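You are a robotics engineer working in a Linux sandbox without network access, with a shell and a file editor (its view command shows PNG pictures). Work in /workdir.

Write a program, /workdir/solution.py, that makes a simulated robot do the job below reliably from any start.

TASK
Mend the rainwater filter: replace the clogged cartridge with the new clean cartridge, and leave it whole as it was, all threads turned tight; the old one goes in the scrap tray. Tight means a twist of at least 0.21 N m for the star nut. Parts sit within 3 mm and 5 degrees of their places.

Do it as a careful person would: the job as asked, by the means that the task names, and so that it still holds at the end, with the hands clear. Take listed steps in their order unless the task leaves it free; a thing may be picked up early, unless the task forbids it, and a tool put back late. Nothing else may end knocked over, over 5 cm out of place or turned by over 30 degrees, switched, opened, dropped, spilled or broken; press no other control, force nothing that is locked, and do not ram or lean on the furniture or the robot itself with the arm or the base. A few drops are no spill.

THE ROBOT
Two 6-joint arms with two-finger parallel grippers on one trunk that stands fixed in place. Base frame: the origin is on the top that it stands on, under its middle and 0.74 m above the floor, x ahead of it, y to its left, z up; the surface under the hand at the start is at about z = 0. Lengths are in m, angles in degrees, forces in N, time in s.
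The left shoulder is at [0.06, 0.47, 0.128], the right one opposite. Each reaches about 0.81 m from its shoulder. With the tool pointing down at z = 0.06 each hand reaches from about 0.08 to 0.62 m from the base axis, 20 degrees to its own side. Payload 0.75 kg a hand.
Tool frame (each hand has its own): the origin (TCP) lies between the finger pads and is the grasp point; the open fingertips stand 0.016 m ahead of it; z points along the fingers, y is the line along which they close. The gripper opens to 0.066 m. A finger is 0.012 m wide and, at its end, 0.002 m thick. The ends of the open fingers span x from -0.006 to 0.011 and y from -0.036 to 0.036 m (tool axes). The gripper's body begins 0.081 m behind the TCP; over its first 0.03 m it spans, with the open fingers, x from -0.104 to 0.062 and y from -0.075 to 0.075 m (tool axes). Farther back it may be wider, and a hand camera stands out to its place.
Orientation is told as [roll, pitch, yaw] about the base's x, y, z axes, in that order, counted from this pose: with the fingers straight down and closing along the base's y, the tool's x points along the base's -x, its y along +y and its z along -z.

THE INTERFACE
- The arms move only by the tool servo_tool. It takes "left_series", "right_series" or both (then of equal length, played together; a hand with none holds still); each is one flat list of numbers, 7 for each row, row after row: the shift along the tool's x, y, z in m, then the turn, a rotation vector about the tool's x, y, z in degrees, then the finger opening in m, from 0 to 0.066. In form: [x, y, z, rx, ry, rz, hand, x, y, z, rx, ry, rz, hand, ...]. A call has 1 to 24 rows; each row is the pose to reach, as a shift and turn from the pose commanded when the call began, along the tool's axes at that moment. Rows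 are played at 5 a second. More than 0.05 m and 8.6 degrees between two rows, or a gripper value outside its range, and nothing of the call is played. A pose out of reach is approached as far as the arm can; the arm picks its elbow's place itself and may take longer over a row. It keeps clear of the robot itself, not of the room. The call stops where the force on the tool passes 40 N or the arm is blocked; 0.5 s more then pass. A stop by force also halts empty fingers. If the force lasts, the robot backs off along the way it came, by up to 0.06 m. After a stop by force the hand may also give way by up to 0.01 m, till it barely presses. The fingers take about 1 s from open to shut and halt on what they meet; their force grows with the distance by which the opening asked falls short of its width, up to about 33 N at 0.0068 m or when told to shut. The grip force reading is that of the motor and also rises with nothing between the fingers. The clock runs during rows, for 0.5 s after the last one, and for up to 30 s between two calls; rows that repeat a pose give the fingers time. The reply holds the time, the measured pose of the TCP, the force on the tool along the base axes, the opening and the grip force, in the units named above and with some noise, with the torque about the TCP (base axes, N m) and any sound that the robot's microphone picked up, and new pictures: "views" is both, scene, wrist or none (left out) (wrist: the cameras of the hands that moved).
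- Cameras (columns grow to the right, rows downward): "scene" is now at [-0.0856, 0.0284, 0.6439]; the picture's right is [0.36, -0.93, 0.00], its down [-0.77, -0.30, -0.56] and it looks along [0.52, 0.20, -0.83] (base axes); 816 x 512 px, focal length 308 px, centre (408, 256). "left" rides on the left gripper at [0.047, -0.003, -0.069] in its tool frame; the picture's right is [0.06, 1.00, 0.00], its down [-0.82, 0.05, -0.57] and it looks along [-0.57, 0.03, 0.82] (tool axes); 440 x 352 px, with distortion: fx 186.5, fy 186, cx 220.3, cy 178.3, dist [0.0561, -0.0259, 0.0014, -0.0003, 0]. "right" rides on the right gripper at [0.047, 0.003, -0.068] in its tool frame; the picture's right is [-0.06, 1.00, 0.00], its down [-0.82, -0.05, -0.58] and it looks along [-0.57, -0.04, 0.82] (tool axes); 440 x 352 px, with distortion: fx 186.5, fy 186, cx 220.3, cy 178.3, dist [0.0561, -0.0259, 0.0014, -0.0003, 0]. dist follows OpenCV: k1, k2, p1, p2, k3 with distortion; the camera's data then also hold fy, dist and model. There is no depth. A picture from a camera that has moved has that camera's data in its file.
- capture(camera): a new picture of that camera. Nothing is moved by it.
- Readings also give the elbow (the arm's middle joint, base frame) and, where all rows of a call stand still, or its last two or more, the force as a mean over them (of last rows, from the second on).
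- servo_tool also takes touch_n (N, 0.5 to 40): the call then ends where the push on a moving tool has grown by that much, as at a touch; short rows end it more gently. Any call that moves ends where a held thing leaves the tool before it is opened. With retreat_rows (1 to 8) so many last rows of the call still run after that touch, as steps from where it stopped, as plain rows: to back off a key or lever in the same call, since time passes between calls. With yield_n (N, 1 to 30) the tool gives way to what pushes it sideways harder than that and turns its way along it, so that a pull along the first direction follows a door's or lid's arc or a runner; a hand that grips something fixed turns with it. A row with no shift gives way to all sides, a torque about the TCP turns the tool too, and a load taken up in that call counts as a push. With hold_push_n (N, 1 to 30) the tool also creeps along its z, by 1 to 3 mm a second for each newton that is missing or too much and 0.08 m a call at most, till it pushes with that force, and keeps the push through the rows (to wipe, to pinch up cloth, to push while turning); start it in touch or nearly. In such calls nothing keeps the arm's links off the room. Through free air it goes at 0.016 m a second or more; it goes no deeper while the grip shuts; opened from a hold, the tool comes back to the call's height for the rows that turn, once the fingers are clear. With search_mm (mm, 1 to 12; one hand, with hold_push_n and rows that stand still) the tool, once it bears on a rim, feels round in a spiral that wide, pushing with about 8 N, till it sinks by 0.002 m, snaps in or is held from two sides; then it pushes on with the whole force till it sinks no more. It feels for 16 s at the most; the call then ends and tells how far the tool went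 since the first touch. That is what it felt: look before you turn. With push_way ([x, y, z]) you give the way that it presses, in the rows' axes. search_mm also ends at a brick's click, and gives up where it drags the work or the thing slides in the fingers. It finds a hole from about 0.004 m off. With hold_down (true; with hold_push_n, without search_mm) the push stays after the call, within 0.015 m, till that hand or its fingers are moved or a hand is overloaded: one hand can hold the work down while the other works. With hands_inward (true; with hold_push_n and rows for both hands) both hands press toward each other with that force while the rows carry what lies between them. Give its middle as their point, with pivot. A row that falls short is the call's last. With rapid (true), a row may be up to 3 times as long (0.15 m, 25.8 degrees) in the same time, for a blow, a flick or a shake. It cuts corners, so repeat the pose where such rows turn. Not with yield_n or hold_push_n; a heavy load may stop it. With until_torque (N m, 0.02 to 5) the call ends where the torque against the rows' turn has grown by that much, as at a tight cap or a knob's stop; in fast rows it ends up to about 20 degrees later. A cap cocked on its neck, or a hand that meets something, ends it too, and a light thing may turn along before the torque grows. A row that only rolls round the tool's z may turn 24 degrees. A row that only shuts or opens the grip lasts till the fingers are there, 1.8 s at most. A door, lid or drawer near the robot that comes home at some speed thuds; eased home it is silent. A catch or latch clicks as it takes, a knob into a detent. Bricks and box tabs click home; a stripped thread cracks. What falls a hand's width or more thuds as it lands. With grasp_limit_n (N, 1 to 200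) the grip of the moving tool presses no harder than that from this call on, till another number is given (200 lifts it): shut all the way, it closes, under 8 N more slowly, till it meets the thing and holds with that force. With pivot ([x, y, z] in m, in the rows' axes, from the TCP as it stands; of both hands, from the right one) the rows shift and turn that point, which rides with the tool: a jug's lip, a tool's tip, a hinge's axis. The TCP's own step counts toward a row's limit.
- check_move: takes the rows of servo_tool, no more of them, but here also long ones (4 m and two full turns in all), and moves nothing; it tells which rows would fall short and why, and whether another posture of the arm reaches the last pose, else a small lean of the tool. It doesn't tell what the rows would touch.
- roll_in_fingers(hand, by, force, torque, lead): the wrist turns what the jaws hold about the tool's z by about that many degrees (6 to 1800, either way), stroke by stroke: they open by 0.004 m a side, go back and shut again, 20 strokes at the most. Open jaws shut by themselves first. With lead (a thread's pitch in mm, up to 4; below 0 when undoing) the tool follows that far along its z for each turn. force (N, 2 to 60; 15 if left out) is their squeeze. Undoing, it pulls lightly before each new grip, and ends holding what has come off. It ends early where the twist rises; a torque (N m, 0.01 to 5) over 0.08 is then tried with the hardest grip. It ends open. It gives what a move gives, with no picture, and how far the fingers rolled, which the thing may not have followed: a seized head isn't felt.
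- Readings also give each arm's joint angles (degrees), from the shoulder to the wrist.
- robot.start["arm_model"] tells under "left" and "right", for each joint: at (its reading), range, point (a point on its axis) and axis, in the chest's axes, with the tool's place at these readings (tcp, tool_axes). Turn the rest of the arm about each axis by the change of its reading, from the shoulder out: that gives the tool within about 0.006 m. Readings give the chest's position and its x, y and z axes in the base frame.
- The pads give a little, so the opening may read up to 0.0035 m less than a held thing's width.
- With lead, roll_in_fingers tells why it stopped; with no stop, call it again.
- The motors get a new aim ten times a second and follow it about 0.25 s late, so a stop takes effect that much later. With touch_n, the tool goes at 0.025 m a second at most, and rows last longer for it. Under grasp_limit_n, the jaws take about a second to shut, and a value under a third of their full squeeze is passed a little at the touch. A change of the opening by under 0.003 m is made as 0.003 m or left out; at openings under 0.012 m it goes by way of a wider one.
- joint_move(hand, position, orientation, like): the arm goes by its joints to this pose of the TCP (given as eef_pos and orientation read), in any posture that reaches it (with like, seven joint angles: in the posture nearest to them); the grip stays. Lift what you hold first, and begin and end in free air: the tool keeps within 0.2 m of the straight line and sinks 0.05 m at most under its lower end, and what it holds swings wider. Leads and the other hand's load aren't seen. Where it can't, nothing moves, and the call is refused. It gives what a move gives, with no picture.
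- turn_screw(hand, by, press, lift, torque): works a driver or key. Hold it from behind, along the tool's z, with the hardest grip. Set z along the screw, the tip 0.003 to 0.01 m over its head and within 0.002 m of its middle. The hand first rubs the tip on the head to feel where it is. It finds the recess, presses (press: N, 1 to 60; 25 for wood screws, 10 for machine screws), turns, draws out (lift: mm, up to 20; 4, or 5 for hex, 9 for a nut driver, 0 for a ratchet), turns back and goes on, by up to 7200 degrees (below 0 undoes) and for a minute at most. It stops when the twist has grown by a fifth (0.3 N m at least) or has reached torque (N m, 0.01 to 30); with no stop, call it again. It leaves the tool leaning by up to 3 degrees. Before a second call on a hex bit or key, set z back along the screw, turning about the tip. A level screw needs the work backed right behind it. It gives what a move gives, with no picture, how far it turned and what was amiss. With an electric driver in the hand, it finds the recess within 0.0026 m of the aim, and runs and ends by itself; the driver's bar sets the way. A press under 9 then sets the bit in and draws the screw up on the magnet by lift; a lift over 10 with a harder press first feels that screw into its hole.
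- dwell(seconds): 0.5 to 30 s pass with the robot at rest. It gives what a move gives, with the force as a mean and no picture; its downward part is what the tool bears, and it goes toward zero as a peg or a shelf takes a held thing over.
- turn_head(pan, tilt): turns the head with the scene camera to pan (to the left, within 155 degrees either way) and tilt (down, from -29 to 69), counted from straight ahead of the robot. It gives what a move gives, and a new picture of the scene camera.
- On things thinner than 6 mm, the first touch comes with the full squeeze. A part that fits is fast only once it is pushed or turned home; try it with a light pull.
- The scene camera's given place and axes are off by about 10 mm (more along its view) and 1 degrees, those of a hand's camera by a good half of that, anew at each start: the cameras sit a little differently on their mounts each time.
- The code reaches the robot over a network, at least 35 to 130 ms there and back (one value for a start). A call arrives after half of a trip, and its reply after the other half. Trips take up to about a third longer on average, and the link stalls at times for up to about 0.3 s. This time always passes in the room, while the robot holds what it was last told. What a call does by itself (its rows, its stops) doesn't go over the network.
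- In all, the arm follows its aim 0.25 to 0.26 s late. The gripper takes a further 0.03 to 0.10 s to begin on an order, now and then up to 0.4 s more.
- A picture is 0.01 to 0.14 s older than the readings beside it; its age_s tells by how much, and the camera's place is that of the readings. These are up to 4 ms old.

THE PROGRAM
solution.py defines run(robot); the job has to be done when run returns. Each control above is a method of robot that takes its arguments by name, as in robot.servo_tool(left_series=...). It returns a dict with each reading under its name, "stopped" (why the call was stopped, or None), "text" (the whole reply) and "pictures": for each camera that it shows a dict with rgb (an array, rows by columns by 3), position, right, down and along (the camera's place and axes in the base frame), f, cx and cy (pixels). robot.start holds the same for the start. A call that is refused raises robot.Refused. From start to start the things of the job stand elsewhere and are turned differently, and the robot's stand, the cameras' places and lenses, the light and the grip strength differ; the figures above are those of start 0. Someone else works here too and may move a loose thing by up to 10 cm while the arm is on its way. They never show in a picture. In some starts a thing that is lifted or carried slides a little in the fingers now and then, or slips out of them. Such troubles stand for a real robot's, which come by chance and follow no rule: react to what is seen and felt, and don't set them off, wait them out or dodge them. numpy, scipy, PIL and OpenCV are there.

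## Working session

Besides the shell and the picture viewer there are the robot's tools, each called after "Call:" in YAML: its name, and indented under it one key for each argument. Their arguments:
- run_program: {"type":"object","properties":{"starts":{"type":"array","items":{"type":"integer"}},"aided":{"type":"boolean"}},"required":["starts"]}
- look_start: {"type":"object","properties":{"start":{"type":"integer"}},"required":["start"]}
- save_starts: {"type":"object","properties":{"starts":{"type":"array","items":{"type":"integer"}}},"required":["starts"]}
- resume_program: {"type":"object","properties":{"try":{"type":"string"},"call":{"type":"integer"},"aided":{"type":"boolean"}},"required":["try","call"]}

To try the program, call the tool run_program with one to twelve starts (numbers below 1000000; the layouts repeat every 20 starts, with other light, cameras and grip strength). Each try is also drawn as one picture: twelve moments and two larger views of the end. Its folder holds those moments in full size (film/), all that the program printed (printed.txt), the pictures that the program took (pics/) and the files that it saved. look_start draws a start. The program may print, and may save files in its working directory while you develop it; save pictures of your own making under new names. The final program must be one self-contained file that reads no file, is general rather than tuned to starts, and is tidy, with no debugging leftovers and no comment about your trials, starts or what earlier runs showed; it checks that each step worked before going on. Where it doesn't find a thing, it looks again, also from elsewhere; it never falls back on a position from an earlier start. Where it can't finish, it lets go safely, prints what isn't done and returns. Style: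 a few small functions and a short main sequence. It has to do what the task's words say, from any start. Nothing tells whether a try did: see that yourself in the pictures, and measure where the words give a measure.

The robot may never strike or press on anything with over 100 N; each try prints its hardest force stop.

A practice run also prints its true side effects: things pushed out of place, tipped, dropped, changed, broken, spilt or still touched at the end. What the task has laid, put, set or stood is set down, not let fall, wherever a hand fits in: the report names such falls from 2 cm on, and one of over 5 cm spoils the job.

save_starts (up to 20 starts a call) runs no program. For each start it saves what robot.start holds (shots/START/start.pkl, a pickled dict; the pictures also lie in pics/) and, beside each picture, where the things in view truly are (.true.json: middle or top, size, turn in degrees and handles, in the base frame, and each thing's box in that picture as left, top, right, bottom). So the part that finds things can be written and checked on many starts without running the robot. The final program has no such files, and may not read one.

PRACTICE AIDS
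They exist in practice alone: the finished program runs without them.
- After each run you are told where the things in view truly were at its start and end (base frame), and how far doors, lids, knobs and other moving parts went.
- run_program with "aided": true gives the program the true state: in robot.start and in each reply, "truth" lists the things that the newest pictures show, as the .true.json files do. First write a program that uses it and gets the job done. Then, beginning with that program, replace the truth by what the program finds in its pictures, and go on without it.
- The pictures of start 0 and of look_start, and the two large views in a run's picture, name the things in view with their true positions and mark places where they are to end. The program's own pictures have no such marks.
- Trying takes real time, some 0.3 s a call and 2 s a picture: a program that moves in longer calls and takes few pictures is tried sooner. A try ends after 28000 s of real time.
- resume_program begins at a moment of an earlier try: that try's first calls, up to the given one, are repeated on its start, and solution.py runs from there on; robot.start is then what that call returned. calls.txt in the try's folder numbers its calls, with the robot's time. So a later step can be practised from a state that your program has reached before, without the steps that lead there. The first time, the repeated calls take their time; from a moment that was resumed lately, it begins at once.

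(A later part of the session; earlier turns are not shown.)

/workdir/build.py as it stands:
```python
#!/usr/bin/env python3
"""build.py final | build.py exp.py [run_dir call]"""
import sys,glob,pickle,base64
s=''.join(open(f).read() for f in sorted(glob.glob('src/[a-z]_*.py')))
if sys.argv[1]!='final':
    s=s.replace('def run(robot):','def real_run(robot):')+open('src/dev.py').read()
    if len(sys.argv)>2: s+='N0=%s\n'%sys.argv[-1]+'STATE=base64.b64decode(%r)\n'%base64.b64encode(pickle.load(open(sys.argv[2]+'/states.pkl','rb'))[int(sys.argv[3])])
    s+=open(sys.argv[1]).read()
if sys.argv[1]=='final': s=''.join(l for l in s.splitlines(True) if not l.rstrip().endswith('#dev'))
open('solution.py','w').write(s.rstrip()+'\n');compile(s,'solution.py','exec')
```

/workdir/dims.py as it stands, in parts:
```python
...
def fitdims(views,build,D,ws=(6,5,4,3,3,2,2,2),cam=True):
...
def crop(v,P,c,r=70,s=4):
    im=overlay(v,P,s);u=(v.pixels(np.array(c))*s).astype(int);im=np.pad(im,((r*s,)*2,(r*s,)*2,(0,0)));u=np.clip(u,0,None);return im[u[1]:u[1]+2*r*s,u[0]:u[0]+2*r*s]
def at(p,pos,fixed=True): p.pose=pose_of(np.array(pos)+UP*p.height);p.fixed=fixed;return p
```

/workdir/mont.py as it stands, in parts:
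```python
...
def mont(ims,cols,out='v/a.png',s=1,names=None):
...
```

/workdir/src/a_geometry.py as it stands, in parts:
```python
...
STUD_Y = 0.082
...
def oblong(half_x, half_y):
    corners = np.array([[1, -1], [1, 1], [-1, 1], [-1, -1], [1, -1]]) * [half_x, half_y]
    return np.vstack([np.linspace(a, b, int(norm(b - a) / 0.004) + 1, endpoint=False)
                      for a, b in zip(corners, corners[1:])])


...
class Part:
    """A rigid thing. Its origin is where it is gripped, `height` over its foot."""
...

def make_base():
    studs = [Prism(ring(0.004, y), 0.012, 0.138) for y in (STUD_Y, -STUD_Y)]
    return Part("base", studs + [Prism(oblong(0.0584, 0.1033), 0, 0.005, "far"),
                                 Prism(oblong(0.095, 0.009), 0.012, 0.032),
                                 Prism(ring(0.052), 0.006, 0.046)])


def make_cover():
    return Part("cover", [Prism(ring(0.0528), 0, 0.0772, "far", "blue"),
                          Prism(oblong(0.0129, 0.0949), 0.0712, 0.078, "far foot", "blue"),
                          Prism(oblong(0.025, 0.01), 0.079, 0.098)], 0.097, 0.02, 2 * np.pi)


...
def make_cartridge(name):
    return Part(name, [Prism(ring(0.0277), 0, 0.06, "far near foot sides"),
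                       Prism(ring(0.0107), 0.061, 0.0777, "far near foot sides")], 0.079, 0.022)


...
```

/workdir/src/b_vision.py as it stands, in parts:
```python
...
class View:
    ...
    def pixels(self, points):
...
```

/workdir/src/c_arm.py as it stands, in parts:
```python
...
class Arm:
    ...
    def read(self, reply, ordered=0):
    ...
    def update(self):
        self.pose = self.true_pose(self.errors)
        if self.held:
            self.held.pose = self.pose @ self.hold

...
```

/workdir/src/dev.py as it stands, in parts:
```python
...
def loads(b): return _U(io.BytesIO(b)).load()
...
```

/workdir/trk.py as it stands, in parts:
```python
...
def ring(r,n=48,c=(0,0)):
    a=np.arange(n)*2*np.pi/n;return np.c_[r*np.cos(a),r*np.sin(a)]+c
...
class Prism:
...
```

```bash
cd /workdir && cat e5.py dims.py t7.py mont.py; ls runs runs/008_start0 | head -120; tail -50 runs/008_start0/dbg.txt
```

```text
def down(p,yaw=0): return pose_of(p,turn(UP*yaw)@FINGERS_DOWN)
def look(a,parts,tag='',wide=False):
    v=a.view();d=a.camera_doubt();rng=np.random.default_rng(0);p0=a.pose
    for i in range(40 if wide else 1):
        m=match_landmarks(v,parts,d,first=rng.multivariate_normal(np.zeros(6),d)*(i>0),windows=(14,10,7,5,3,2,2) if wide else (5,3,2,2))
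        if m.share>.8:break
    if m.share>.6:a.learn(v,m)
    dbg('look',a.side,i,m.share,m.count,step_to(a.pose,p0)*U);shot(v,parts,tag);return v
def setup(robot):
    F=np.array([t for t in robot.start['truth'] if t['name']=='filter cover'][0]['centre'])*[1,1,0]
    parts=[make_base(),make_cover(),make_nut('l'),make_nut('r')]
    for p,o in zip(parts,([0,0,0],[0,0,.046],[0,STUD_Y,.124],[0,-STUD_Y,.124])):
        p.pose=p.seat=pose_of(F+o+UP*p.height);p.fixed=True
    A=[Arm(robot,'left'),Arm(robot,'right')]
    for a in A:a.move(down([.25,a.sign*.33,.29]))
    robot.turn_head(pan=0,tilt=60)
    for a in A:
        a.move(down(F+[0,a.sign*.07,.25]));shots=[]
        for g in (.02,.04,.066):
            a.set_grip(g);p=a.picture();shots.append((View(p,inv(a.told)@camera_pose(p)),a.opening))
        a.mount=find_mount(shots);dbg('mount',step_to(a.mount,shots[0][0].pose)*U)
        look(a,parts,wide=True)
        for p,y in (([0,.08,.22],-70),([0,.03,.21],0)):
            g=down(F+np.array(p)*[1,a.sign,1],a.sign*y*DEG)
            for i in range(3):
                a.move(g);dbg('miss',step_to(g,a.pose)*U,a.slack/FRICTION)
            look(a,parts)
        a.move(down([.25,a.sign*.33,.29]))
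    return F,parts,A
def roll(a,deg,dz=0,per=23,**k):
    N=int(np.ceil(abs(deg)/per));a.read(REC.servo_tool(**{a.side+'_series':[float(x) for i in list(range(1,N+1))+[N] for x in [0,0,dz*i/N,0,0,deg*i/N,a.grip]]},**k))
def ft(a): return a.reply[a.side+'_ft_force'],a.reply[a.side+'_torque']
def unscrew(a,parts,n,i0=0):
    g=down(n.seat[:3,3],(-180 if a.sign>0 else -60)*DEG);n.fixed=False
    for i in range(i0,30):
        a.set_grip(0)
        roll(a,-240);p=a.pose
        a.move(raised(p,.003));dbg('pull',i,step_to(p,g)[:3]*1000,step_to(a.pose,p)[2]*1000,ft(a))
        if a.pose[2,3]-p[2,3]>0.0012:break
        a.move(p)
        a.set_grip(.046);roll(a,240);a.settle(raised(g,(i+1)*.00083))
    look(a,parts);dbg(tru('nut'))
    a.move(raised(a.pose,.02),.005);look(a,parts);dbg(tru('nut'),a.pose[:3,3]*1000)
def putdown(a,p,yaw,h):
    a.move(down([*p,a.pose[2,3]],yaw));a.move(down([*p,h+.015],yaw),.02)
    a.move(down([*p,h-.01],yaw),.002,touch_n=3);dbg('down',a.pose[:3,3]*1000)
    a.set_grip(.06);a.move(raised(a.pose,.04),.01)
def tour(a,parts,c,poses):
    for x,y,z,yaw in poses:
        a.move(down(np.r_[c[:2],0]+[x,y,z],yaw*DEG));a.set_grip(a.grip);v=look(a,parts);VIEWS.append((REC.n,v,a.pose,REC.truth))
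    open('views.pkl','wb').write(dumps(VIEWS))
VIEWS=[]
def inhand(a,parts,p,tag=''):
    v=look(a,parts,tag);m=match_part([v],p,parts,p.pose,spread(4,4),windows=(12,8,6,4,3,2,2));old=p.pose;p.pose=m.pose
    if a.held:a.hold=inv(a.pose)@p.pose
    dbg('part',p.name,m.share,m.count,step_to(m.pose,old)*U,'at',step_to(m.pose,np.eye(4))*U,'tcp',a.pose[:3,3]*1000,ft(a)[0],tru(p.name));shot(v,parts,tag);VIEWS.append((REC.n,v,a.pose,REC.truth))
def grab(a,parts,p,yaw=0):
    g=down(p.pose[:3,3],yaw);a.grip=p.width+.02;a.move(raised(g,.04));inhand(a,parts,p);g=down(p.pose[:3,3],yaw);a.move(raised(g,.008),.01);a.settle(raised(g,.008));a.move(g,.004)
    a.set_grip(0);dbg('open',a.opening);p.fixed=False;a.held=p;a.hold=inv(a.pose)@p.pose;inhand(a,parts,p);return g
def experiment(robot):
    F,parts,A=S=loads(STATE);a=A[0]
    st=make_strainer();st.pose=st.seat=pose_of(F+UP*(.036+st.height));st.fixed=True;parts.append(st)
    g=grab(a,parts,st)
    for z in (.005,.015,.04,.11):
        a.move(raised(g,z),.004);inhand(a,parts,st)
    robot.capture(camera='scene');dbg([t for t in REC.truth if 'clog' in t['name']])
    a.move(down([.17,.12,a.pose[2,3]]));inhand(a,parts,st)
    putdown(a,[.13,.115],0,a.pose[2,3]-st.frame()[2,3]);a.held=None;st.pose=pose_of([.13,.115,st.height]);inhand(a,parts,st);a.move(at_height(a.pose,.2))
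    tour(a,parts,F,[(0,.1,.21,-60),(0,.05,.19,-30),(0,0,.19,0),(-.03,0,.17,0)]);robot.capture(camera='scene');t=[t for t in REC.truth if 'clog' in t['name']][0];dbg(t)
    c=make_cartridge('clogged');c.pose=c.seat=pose_of(F+UP*(t['foot_top_z'][0]+c.height));parts.append(c);checkpoint(S)
    g=grab(a,parts,c)
    for z in (.005,.015,.04,.11):
        a.move(raised(g,z),.004);inhand(a,parts,c)
    a.move(down([.344,.344,a.pose[2,3]]));inhand(a,parts,c)
    putdown(a,[.344,.344],0,a.pose[2,3]-c.frame()[2,3]+.004);a.held=None;c.pose=pose_of([.344,.344,c.height+.004]);inhand(a,parts,c);a.move(at_height(a.pose,.2))
    tour(a,parts,F,[(0,.1,.21,-60),(0,.05,.19,-30),(0,0,.19,0),(-.03,0,.17,0),(0,0,.12,0),(-.03,0,.12,0)]);robot.capture(camera='scene');checkpoint(S)
import solution as S
from solution import *
from scipy.spatial import cKDTree
from mont import mont
def fitdims(views,build,D,ws=(6,5,4,3,3,2,2,2),cam=True):
    for w in ws:
        A=np.eye(len(D))*1e6;b=np.zeros(len(D));P=build(D);Ps=[build({**D,k:D[k]+1e-6}) for k in D];md=[]
        for v in views:
            if cam and w<4:
                m=match_landmarks(v,P,spread(1,.3),windows=(3,2));v.pose=inv(m.motion())@v.pose
            ol=lambda P:np.vstack([seen_outline(v,p,P) for p in P if p.fixed])
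            o=ol(P)
            if not len(o):continue
            px,n=v.across(o);d,g=v.edges_near(px,n,w);J=[]
            for Q in Ps:
                o2=ol(Q);dd,i=cKDTree(o2[:,:3]).query(o[:,:3]);J.append(((v.pixels(o2[i,:3])-px)*n).sum(1)/1e-6*(dd<1e-5))
            J=np.array(J).T;wt=np.clip(g/12,0,1)**2/(1+(d/(w/3))**2);A+=J.T@(J*wt[:,None]);b+=J.T@(wt*d);md.append(np.median(abs(d)))
        for k,x in zip(D,np.linalg.solve(A,b)):D[k]+=x
    print(round(np.mean(md),3),{k:round(float(D[k])*1000,1) for k in D})
    return build(D)
def crop(v,P,c,r=70,s=4):
    im=overlay(v,P,s);u=(v.pixels(np.array(c))*s).astype(int);im=np.pad(im,((r*s,)*2,(r*s,)*2,(0,0)));u=np.clip(u,0,None);return im[u[1]:u[1]+2*r*s,u[0]:u[0]+2*r*s]
def at(p,pos,fixed=True): p.pose=pose_of(np.array(pos)+UP*p.height);p.fixed=fixed;return p
from dims import *
V=loads(open('runs/007_start0/views.pkl','rb').read())
def b1(D):
    globals().update(D)
    return [at(make_base(),[.27,.03,0]),at(Part('s',[Prism(ring(r),.036,z,'far near'),Prism(ring(kr),z+.001,kz,'far foot sides')]),[.27,.03,0])]
vs=[v[1] for v in V[-4:]];P=fitdims(vs,b1,dict(r=.042,z=.1,kr=.008,kz=.115));ims=[crop(v,P,[.27,.03,.09]) for v in vs[1:]]
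def b2(D):
    globals().update(D)
    return [at(make_base(),[.27,.03,0]),at(make_cover(),[.27,.03,.046]),at(Part('s',[Prism(ring(r),0,z,'far near foot sides'),Prism(ring(kr),z+.001,kz,'far near foot sides')]),[x,y,0])]
vs=[v[1] for v in V[:5]];P=fitdims(vs,b2,dict(r=.028,z=.063,kr=.01,kz=.078,x=.246,y=-.156));ims+=[crop(v,P,[.246,-.156,.06]) for v in vs[1:4]]
mont(ims,3)
import sys,cv2,numpy as np
def mont(ims,cols,out='v/a.png',s=1,names=None):
    h=max(i.shape[0] for i in ims);w=max(i.shape[1] for i in ims)
    o=[]
    for k,i in enumerate(ims):
        c=np.zeros((h,w,3),np.uint8);c[:i.shape[0],:i.shape[1]]=i
        if s!=1:c=cv2.resize(c,None,fx=s,fy=s,interpolation=cv2.INTER_CUBIC if s>1 else cv2.INTER_AREA)
        if names: cv2.putText(c,str(names[k]),(4,c.shape[0]-6),0,0.45,(0,255,0),1)
        o.append(c)
    while len(o)%cols:o.append(o[0]*0)
    cv2.imwrite(out,np.vstack([np.hstack(o[i:i+cols]) for i in range(0,len(o),cols)]))
if __name__=='__main__':
    f=sys.argv[3:]
    mont([cv2.imread(x) for x in f],int(sys.argv[1]),s=float(sys.argv[2]),names=[x.split('/')[-1][:-4] for x in f])
runs:
002_start0
003_start0
003_start1
003_start11
003_start18
003_start2
003_start7
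004_start0
005_start0
006_start0
007_start0
008_start0

runs/008_start0:
calls.txt
dbg.txt
film
film.png
log.pkl
o416.jpg
o425.jpg
o427.jpg
o429.jpg
o431.jpg
o433.jpg
o436.jpg
o442.jpg
o446.jpg
o449.jpg
o452.jpg
o455.jpg
o458.jpg
o467.jpg
o469.jpg
o471.jpg
o473.jpg
o475.jpg
o477.jpg
o483.jpg
o487.jpg
o490.jpg
o493.jpg
o496.jpg
o499.jpg
o502.jpg
pics
printed.txt
solution.py
states.pkl
views.pkl
[429 602.8] look left 0 1 97 [ 0.26 -0.21 -0.11 -0.05 -0.05  0.02]
[429 602.8] part strainer 0.807 57 [-0.01  0.32  0.11 -0.4   0.07  0.  ] at [270.39  29.73 131.24  -0.57   0.19   0.7 ] tcp [270.74  29.57 130.37] [1.3, -1.8, -5.8] [('leaf strainer', [0.27, 0.03, 0.091], -90.0, 0)]
[431 605.2] look left 0 0.988 82 [-0.12 -0.07 -0.27  0.01  0.03 -0.01]
[431 605.2] part strainer 0.947 57 [-0.01 -0.37 -0.58  1.25 -0.47  0.  ] at [270.09  29.82 159.03   0.94  -0.45   1.24] tcp [270.45  30.04 158.74] [0.2, -0.5, -4.0] [('leaf strainer', [0.27, 0.031, 0.119], -90.0, 0)]
[433 609.8] look left 0 0.987 79 [ 0.13  0.37  0.57  0.01 -0.06 -0.01]
[433 609.8] part strainer 0.807 57 [-0.17  0.39  0.4  -0.37  0.1  -0.  ] at [270.06  32.09 230.96   0.23  -0.49   1.38] tcp [270.6   31.92 230.27] [-6.5, 10.8, -6.2] [('leaf strainer', [0.27, 0.032, 0.189], -90.0, 1)]
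[434 609.8] [{'name': 'clogged cartridge', 'centre': [0.27, 0.03, 0.053], 'size': [0.056, 0.056, 0.078], 'yaw': -90.0, 'tilt': 0, 'foot_top_z': [0.014, 0.092]}]
[436 612.0] look left 0 0.971 35 [ 0.15  0.05  0.05 -0.   -0.03  0.01]
[436 612.0] part strainer 0.877 57 [ 0.13 -0.46 -0.28  0.37 -0.27  0.  ] at [168.45 119.52 233.04   0.75  -0.67   1.19] tcp [168.85 119.82 232.62] [2.3, -8.3, 2.2] [('leaf strainer', [0.168, 0.12, 0.191], -90.0, 0)]
[439 615.8]   > servo_tool stopped in row 10 (left hand): the force on the tool changed by as much as was asked; the commanded pose now lies on the row's line, as far along as the tool got ["stopped in row 10 (left hand): the force on the tool changed by as much as was asked; the commanded pose now lies on the row's line, as far along as the tool got"]
[439 618.5] down [129.26 114.46  80.65]
[442 621.9] look left 0 0.833 42 [-0.15  0.56 -0.38  0.12  0.07  0.05]
[442 621.9] part strainer 0.979 94 [-1.15  0.38 -0.46  0.31  0.55 -0.29] at [128.85 115.38  80.54   0.31   0.55  -0.29] tcp [129.64 113.88 125.55] [0.6, -0.9, -4.5] [('leaf strainer', [0.129, 0.115, 0.04], -90.0, 0)]
[446 627.3] look left 0 0.961 77 [-0.09 -0.46  0.32 -0.15 -0.    0.01]
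[449 630.2] look left 0 0.992 119 [ 0.1   0.18  0.61 -0.02 -0.07 -0.08]
[452 633.1] look left 0 0.954 131 [ 0.33  0.05  0.32 -0.03 -0.08  0.02]
[455 635.4] look left 0 0.945 55 [ 0.49 -0.21 -0.57  0.   -0.09 -0.03]
[456 635.4] {'name': 'clogged cartridge', 'centre': [0.27, 0.03, 0.053], 'size': [0.056, 0.056, 0.078], 'yaw': -90.0, 'tilt': 0, 'foot_top_z': [0.014, 0.092]}
[456 635.4] checkpoint
[458 637.1] look left 0 1 104 [-0.23 -0.33 -0.75 -0.01  0.05 -0.02]
[458 637.1] part clogged 0.926 95 [-0.49 -0.93 -0.24  0.63 -0.1  -0.29] at [269.51  29.07  92.76   0.63  -0.1   -0.29] tcp [270.96  31.03 133.58] [1.3, -0.5, 3.2] [('clogged cartridge', [0.27, 0.03, 0.053], -90.0, 0)]
[460 640.9] settle [ 0.89  0.98  5.9  -0.32 -0.13 -0.04]
[461 642.8] settle [ 1.39  0.21  0.77 -0.12 -0.03  0.06]
[462 644.6] settle [-1.19 -0.59 -1.07  0.07 -0.13  0.25]
[463 646.5] settle [-1.   -0.32  1.37 -0.03  0.27 -0.14]
[464 648.4] settle [ 1.4   0.19 -0.73  0.07 -0.02  0.05]
[466 651.3] open 0.0207
[467 651.3] look left 0 1 105 [-0.11 -0.63 -0.5  -0.11  0.02  0.02]
[467 651.3] part clogged 0.833 60 [-0.29  0.56  0.89 -0.53 -1.1   0.31] at [269.11  29.    93.15  -0.01  -1.18   0.04] tcp [271.08  28.96  92.58] [0.7, -0.6, 5.9] [('clogged cartridge', [0.27, 0.03, 0.053], -90.0, 0)]
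[469 652.7] look left 0 1 105 [ 0.05 -0.18 -0.08 -0.04 -0.02 -0.01]
[469 652.7] part clogged 0.836 61 [ 0.29 -0.08 -0.41  0.29  1.03 -0.07] at [268.67  29.18  95.85   0.55  -0.06  -0.04] tcp [270.35  29.21  95.68] [0.7, -1.5, -5.5] [('clogged cartridge', [0.269, 0.03, 0.056], -90.0, 0)]
[471 654.7] look left 0 0.991 109 [ 0.06 -0.03 -0.03 -0.   -0.02 -0.04]
[471 654.7] part clogged 0.791 67 [-0.   -0.16 -0.04  0.42 -0.08  0.05] at [268.66  29.04 107.02   1.    -0.17   0.09] tcp [270.34  29.23 106.89] [1.9, -2.3, -6.2] [('clogged cartridge', [0.269, 0.03, 0.067], -90.0, 0)]
[473 657.2] look left 0 0.974 117 [ 0.18 -0.23 -0.39 -0.03 -0.02  0.03]
[473 657.2] part clogged 0.793 87 [ 0.01 -0.09 -0.29  0.19 -0.43 -0.12] at [267.17  28.41 135.46   0.8   -0.53  -0.03] tcp [268.84  28.69 135.61] [0.2, -1.9, -5.1] [('clogged cartridge', [0.268, 0.029, 0.096], -90.0, 0)]
[475 661.7] look left 0 1 111 [-0.07  0.36  0.68  0.01 -0.02 -0.02]
[475 661.7] part clogged 0.864 88 [ 0.2   0.15 -0.01 -0.45  0.59  0.84] at [268.47  30.49 207.92   0.16  -0.23   0.92] tcp [269.94  30.62 208.1 ] [-4.0, 7.5, -4.6] [('clogged cartridge', [0.269, 0.031, 0.167], -90.0, 0)]
[477 665.0] look left 0 1 12 [ 0.18 -0.03  0.11 -0.   -0.04  0.02]
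[477 665.0] part clogged 0.731 78 [ -0.28  -0.15  -9.02  -0.6  -12.99   0.04] at [340.63 345.86 201.51  -0.87 -13.33   1.04] tcp [342.37 346.15 210.71] [6.2, -3.6, 1.6] [('clogged cartridge', [0.352, 0.345, 0.16], -80.0, 19)]
[480 668.5]   > servo_tool stopped in row 4 (left hand): the force on the tool changed by as much as was asked; the commanded pose now lies on the row's line, as far along as the tool got ["stopped in row 4 (left hand): the force on the tool changed by as much as was asked; the commanded pose now lies on the row's line, as far along as the tool got"]
[480 670.0] down [344.45 343.61 100.86]
[483 673.4] look left 0 0 0 [0. 0. 0. 0. 0. 0.]
[483 673.4] part clogged 0.431 109 [  5.    -0.79  -3.45   1.21 -10.08  -0.15] at [349.   343.21  79.55   1.21 -10.08  -0.15] tcp [344.09 343.15 146.84] [1.0, -0.6, -4.0] [('clogged cartridge', [0.362, 0.345, 0.043], -76.0, 0)]
[487 678.5] look left 0 0.974 77 [-0.08 -0.5   0.57 -0.19 -0.02  0.01]
[490 681.5] look left 0 0.991 114 [-0.09  0.16  0.94 -0.06 -0.03 -0.04]
[493 684.5] look left 0 0.962 131 [ 0.32  0.04  0.33 -0.03 -0.08  0.  ]
[496 686.8] look left 0 0.941 51 [ 0.44 -0.28 -0.64 -0.01 -0.08 -0.02]
[499 689.2] look left 0 0.99 100 [-0.26 -0.55 -0.51 -0.08  0.04 -0.04]
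[502 691.3] look left 0 1 43 [ 0.23 -0.17 -0.46 -0.01 -0.03  0.01]
[503 691.3] checkpoint
```

View /workdir/start0/pics/000_scene.png

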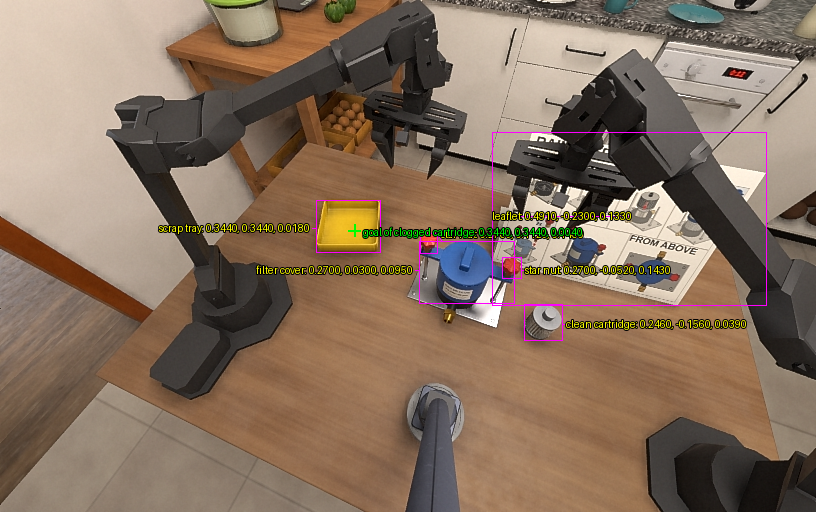

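```bash
cd /workdir && cat runs/008_start0/calls.txt | tail -5; ls runs/008_start0/pics | tail -12; cat > t8.py <<'E'
from dims import *
V=loads(open('runs/008_start0/views.pkl','rb').read())
print(len(V),[v[0] for v in V])
ims=[]
for n,v,p,t in V[-6:]:
    u=(v.pixels(np.array([.27,.03,.03]))*3).astype(int)
    im=cv2.resize(v.rgb[...,::-1].copy(),None,fx=3,fy=3,interpolation=cv2.INTER_CUBIC);r=300
    im=np.pad(im,((r,)*2,(r,)*2,(0,0)));ims.append(im[u[1]:u[1]+2*r,u[0]:u[0]+2*r])
mont(ims,3)
E
python t8.py
```

```text
499 689.4 s capture
500 690.5 s servo_tool
501 691.3 s servo_tool
502 691.4 s capture
503 691.8 s capture
542_left.json
542_left.png
545_left.json
545_left.png
548_left.json
548_left.png
551_left.json
551_left.png
554_left.json
554_left.png
555_scene.json
555_scene.png
26 [416, 425, 427, 429, 431, 433, 436, 442, 446, 449, 452, 455, 458, 467, 469, 471, 473, 475, 477, 483, 487, 490, 493, 496, 499, 502]
```

View /workdir/v/a.png

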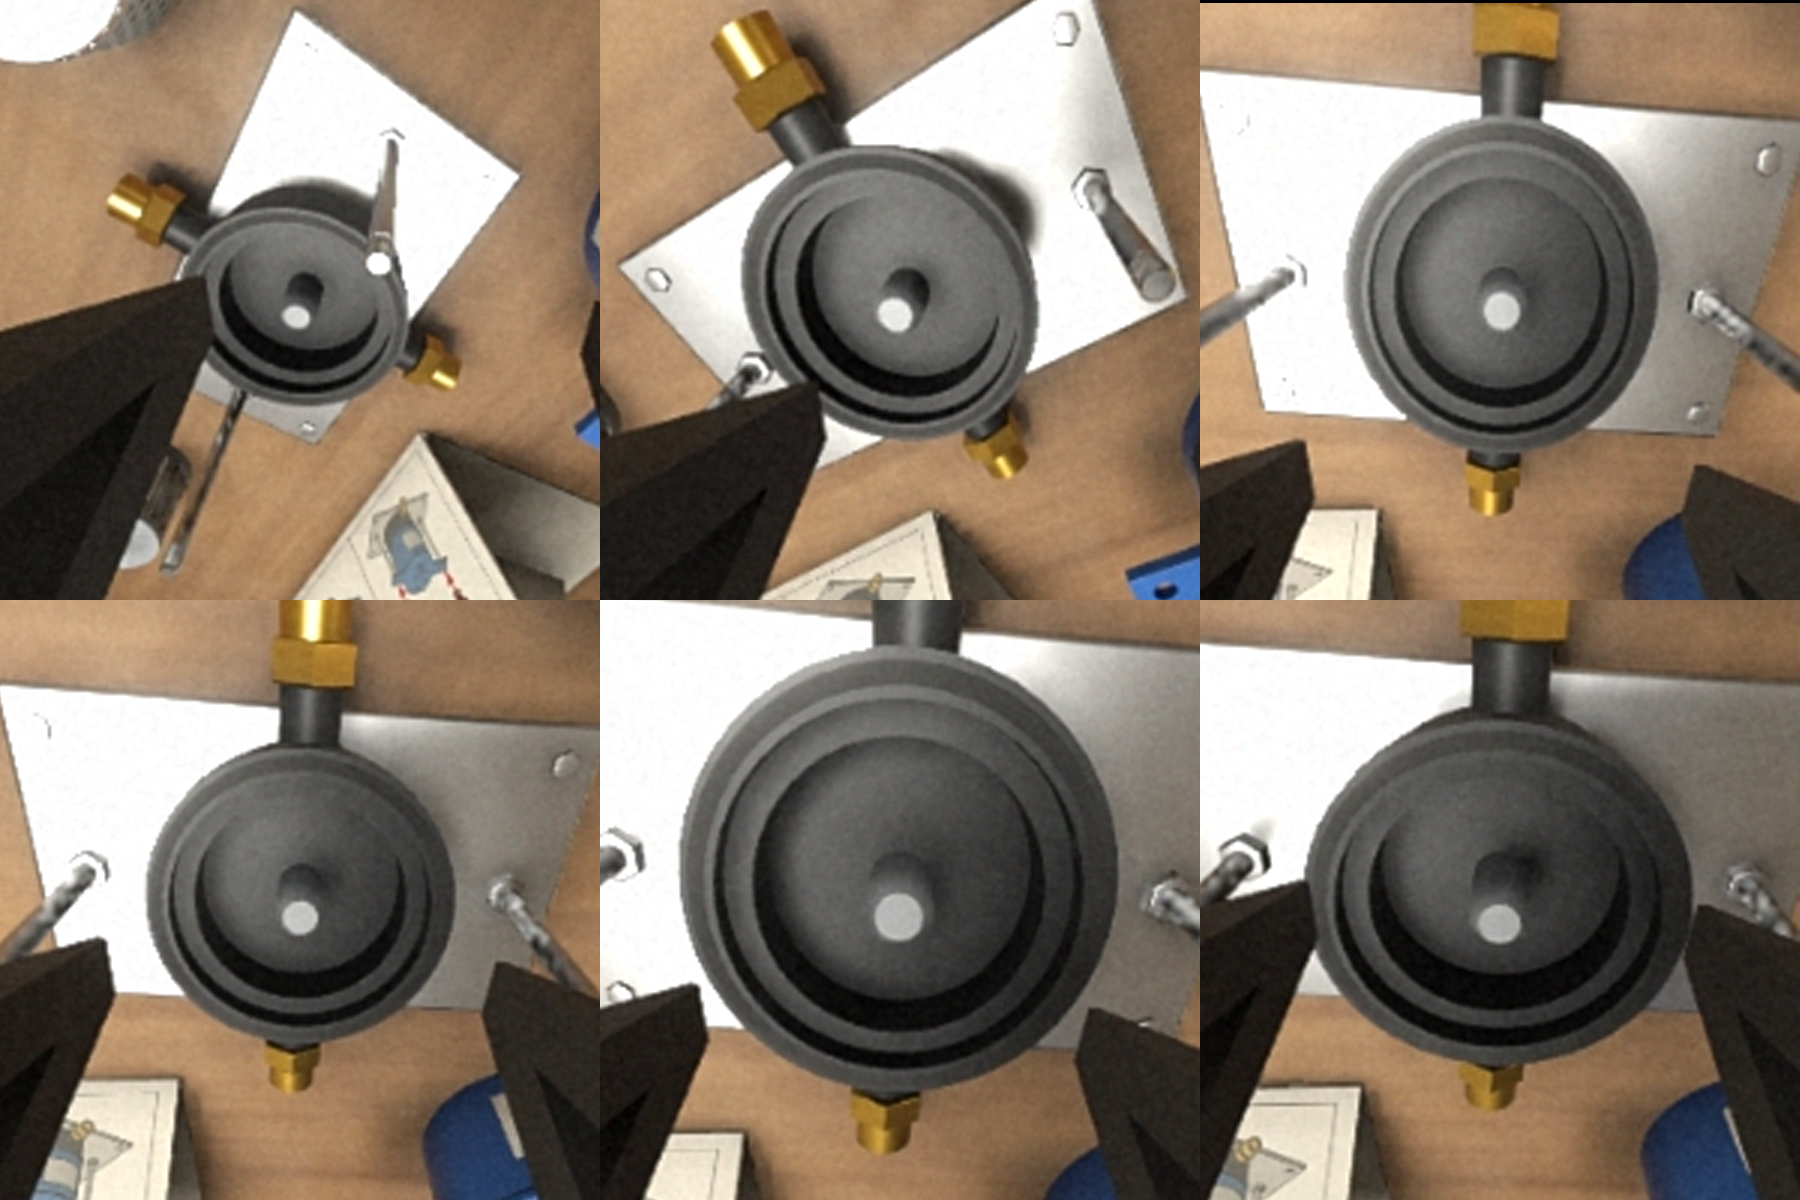

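```bash
cd /workdir && cat > t8.py <<'E'
from dims import *
V=loads(open('runs/008_start0/views.pkl','rb').read())
class Ring(Prism):
    def crosses(s,eye,points,reach): return np.zeros(len(points),bool)
def b1(D):
    globals().update(D)
    return [at(Part('b',[Prism(oblong(0.0584, 0.1033), 0, 0.005, "far"),Prism(oblong(0.095, 0.009), 0.012, 0.032),Prism(ring(.05),.006,.03),
      Ring(ring(r1),0,z1,'far near'),Ring(ring(r2),0,z1,'far'),Ring(ring(r3),0,z3,'far'),Ring(ring(r4),0,z4,'far near'),
      Prism(ring(sr,sy),.012,sz,'sides far'),Prism(ring(sr,-sy),.012,sz,'sides far')]),[.27,.03,0])]
vs=[v[1] for v in V[-6:]];P=fitdims(vs,b1,dict(r1=.0525,z1=.046,r2=.045,r3=.037,z3=.036,r4=.0055,z4=.036,sr=.004,sy=.082,sz=.135),ws=(4,3,3,2,2,2));ims=[crop(v,P,[.27,.03,.04],100,3) for v in vs]
mont(ims,3)
E
python t8.py
```

```text
0.146 {'r1': 53.0, 'z1': 45.3, 'r2': 45.1, 'r3': 38.0, 'z3': 35.3, 'r4': 6.2, 'z4': 44.1, 'sr': 3.7, 'sy': 82.2, 'sz': 133.2}
```

View /workdir/v/a.png

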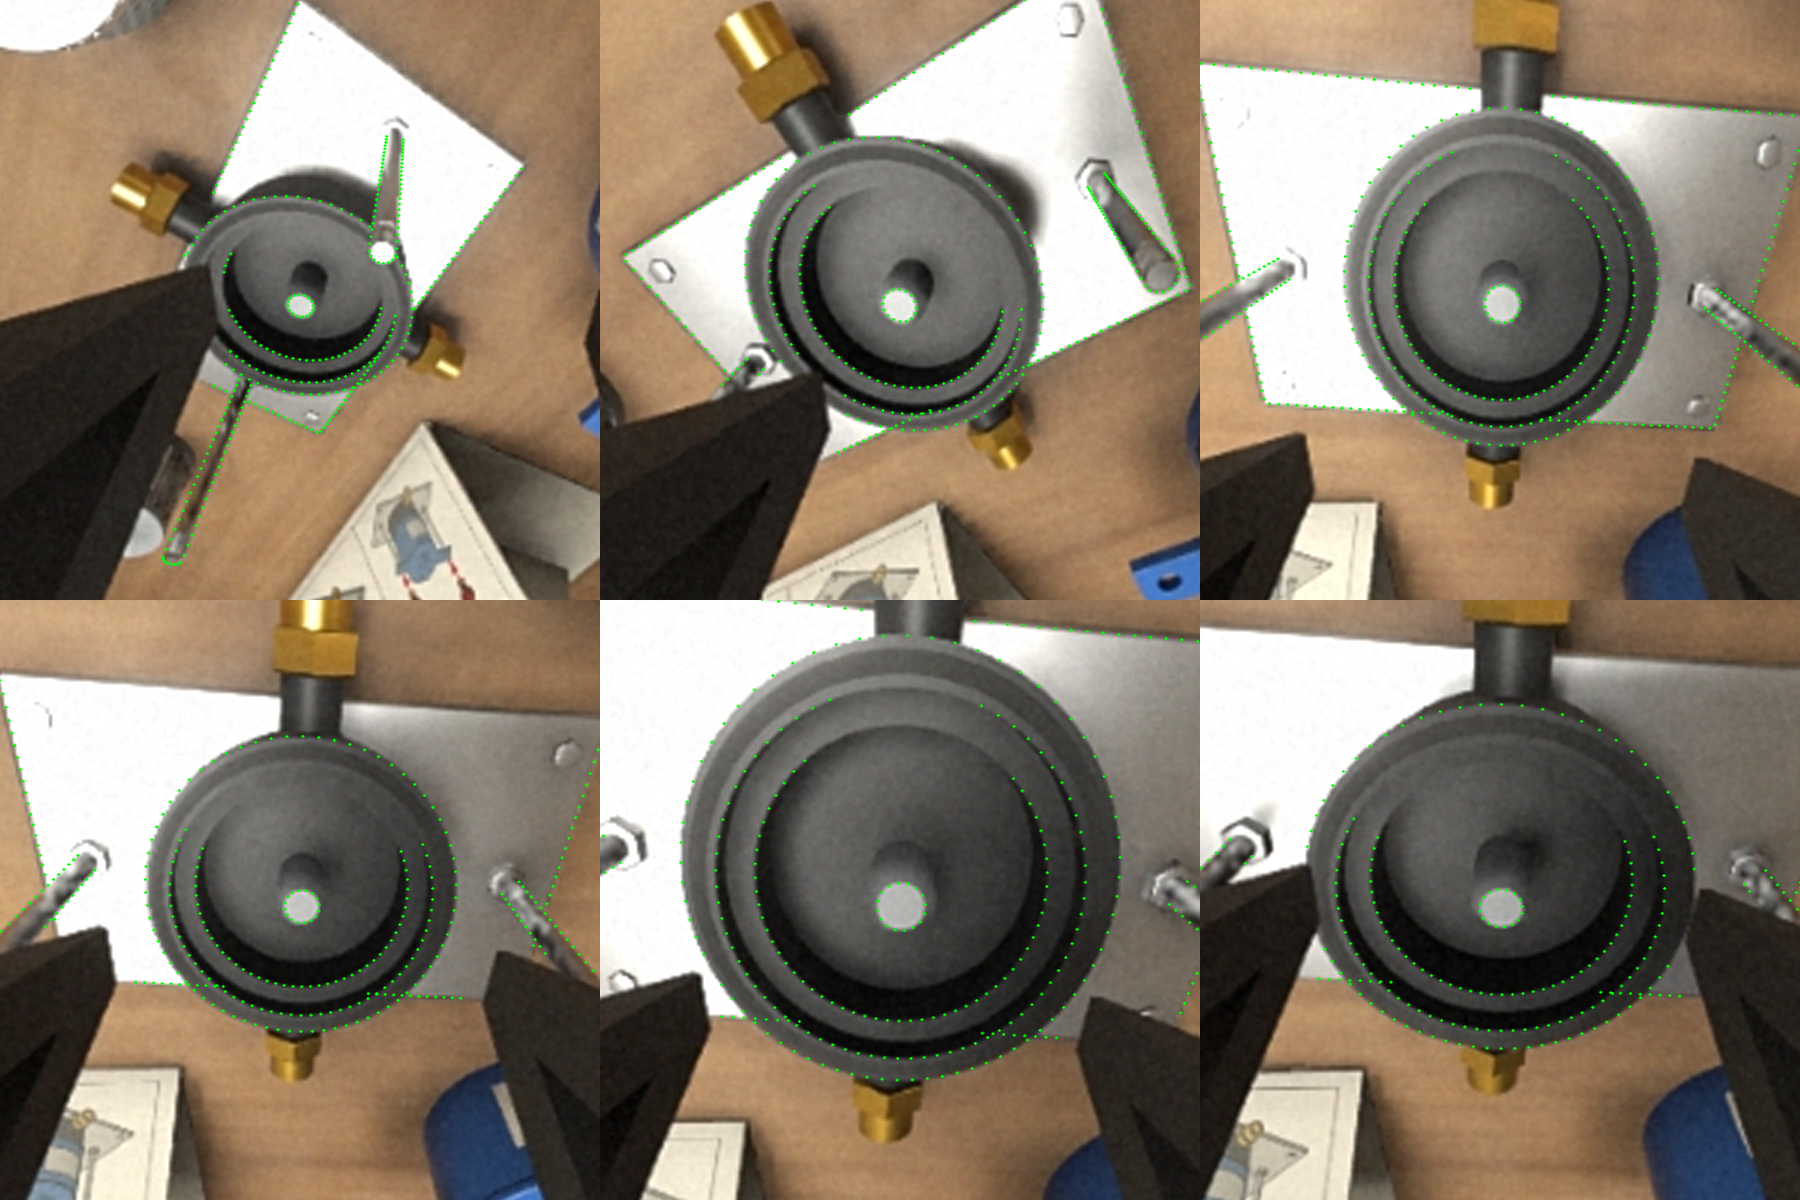

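```bash
cd /workdir && python - <<'E'
import re
s=open('src/a_geometry.py').read()
a=s.index('def make_base');b=s.index('def make_cover')
s=s[:a]+'''def make_base():
    studs = [Prism(ring(0.0037, y), 0.012, 0.134, "far sides") for y in (STUD_Y, -STUD_Y)]
    return Part("base", studs + [Prism(oblong(0.0584, 0.1033), 0, 0.005, "far"),
                                 Prism(oblong(0.095, 0.009), 0.012, 0.032),
                                 Prism(ring(0.053), 0.006, 0.0453, "far"),
                                 Prism(ring(0.0451), 0.045, 0.0453, "far"),
                                 Prism(ring(0.0062), 0.044, 0.0445, "far near")])


'''+s[b:]
open('src/a_geometry.py','w').write(s)
E
cat > t9.py <<'E'
from dims import *
V=loads(open('runs/008_start0/views.pkl','rb').read())
P=[at(make_base(),[.27,.03,0])]
ims=[crop(v[1],P,[.27,.03,.04],100,3) for v in V[-6:-3]]
P.append(at(make_cartridge('c'),[.27,.03,.014]))
ims+=[crop(v[1],P,[.27,.03,.04],100,3) for v in V[9:12]]
mont(ims,3)
E
./build.py e5.py; python t9.py; ls runs/008_start0/film
```

```text
00_0s.png
01_33s.png
02_67s.png
03_99s.png
04_139s.png
05_192s.png
06_239s.png
07_334s.png
08_461s.png
09_570s.png
10_636s.png
11_692s.png
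```

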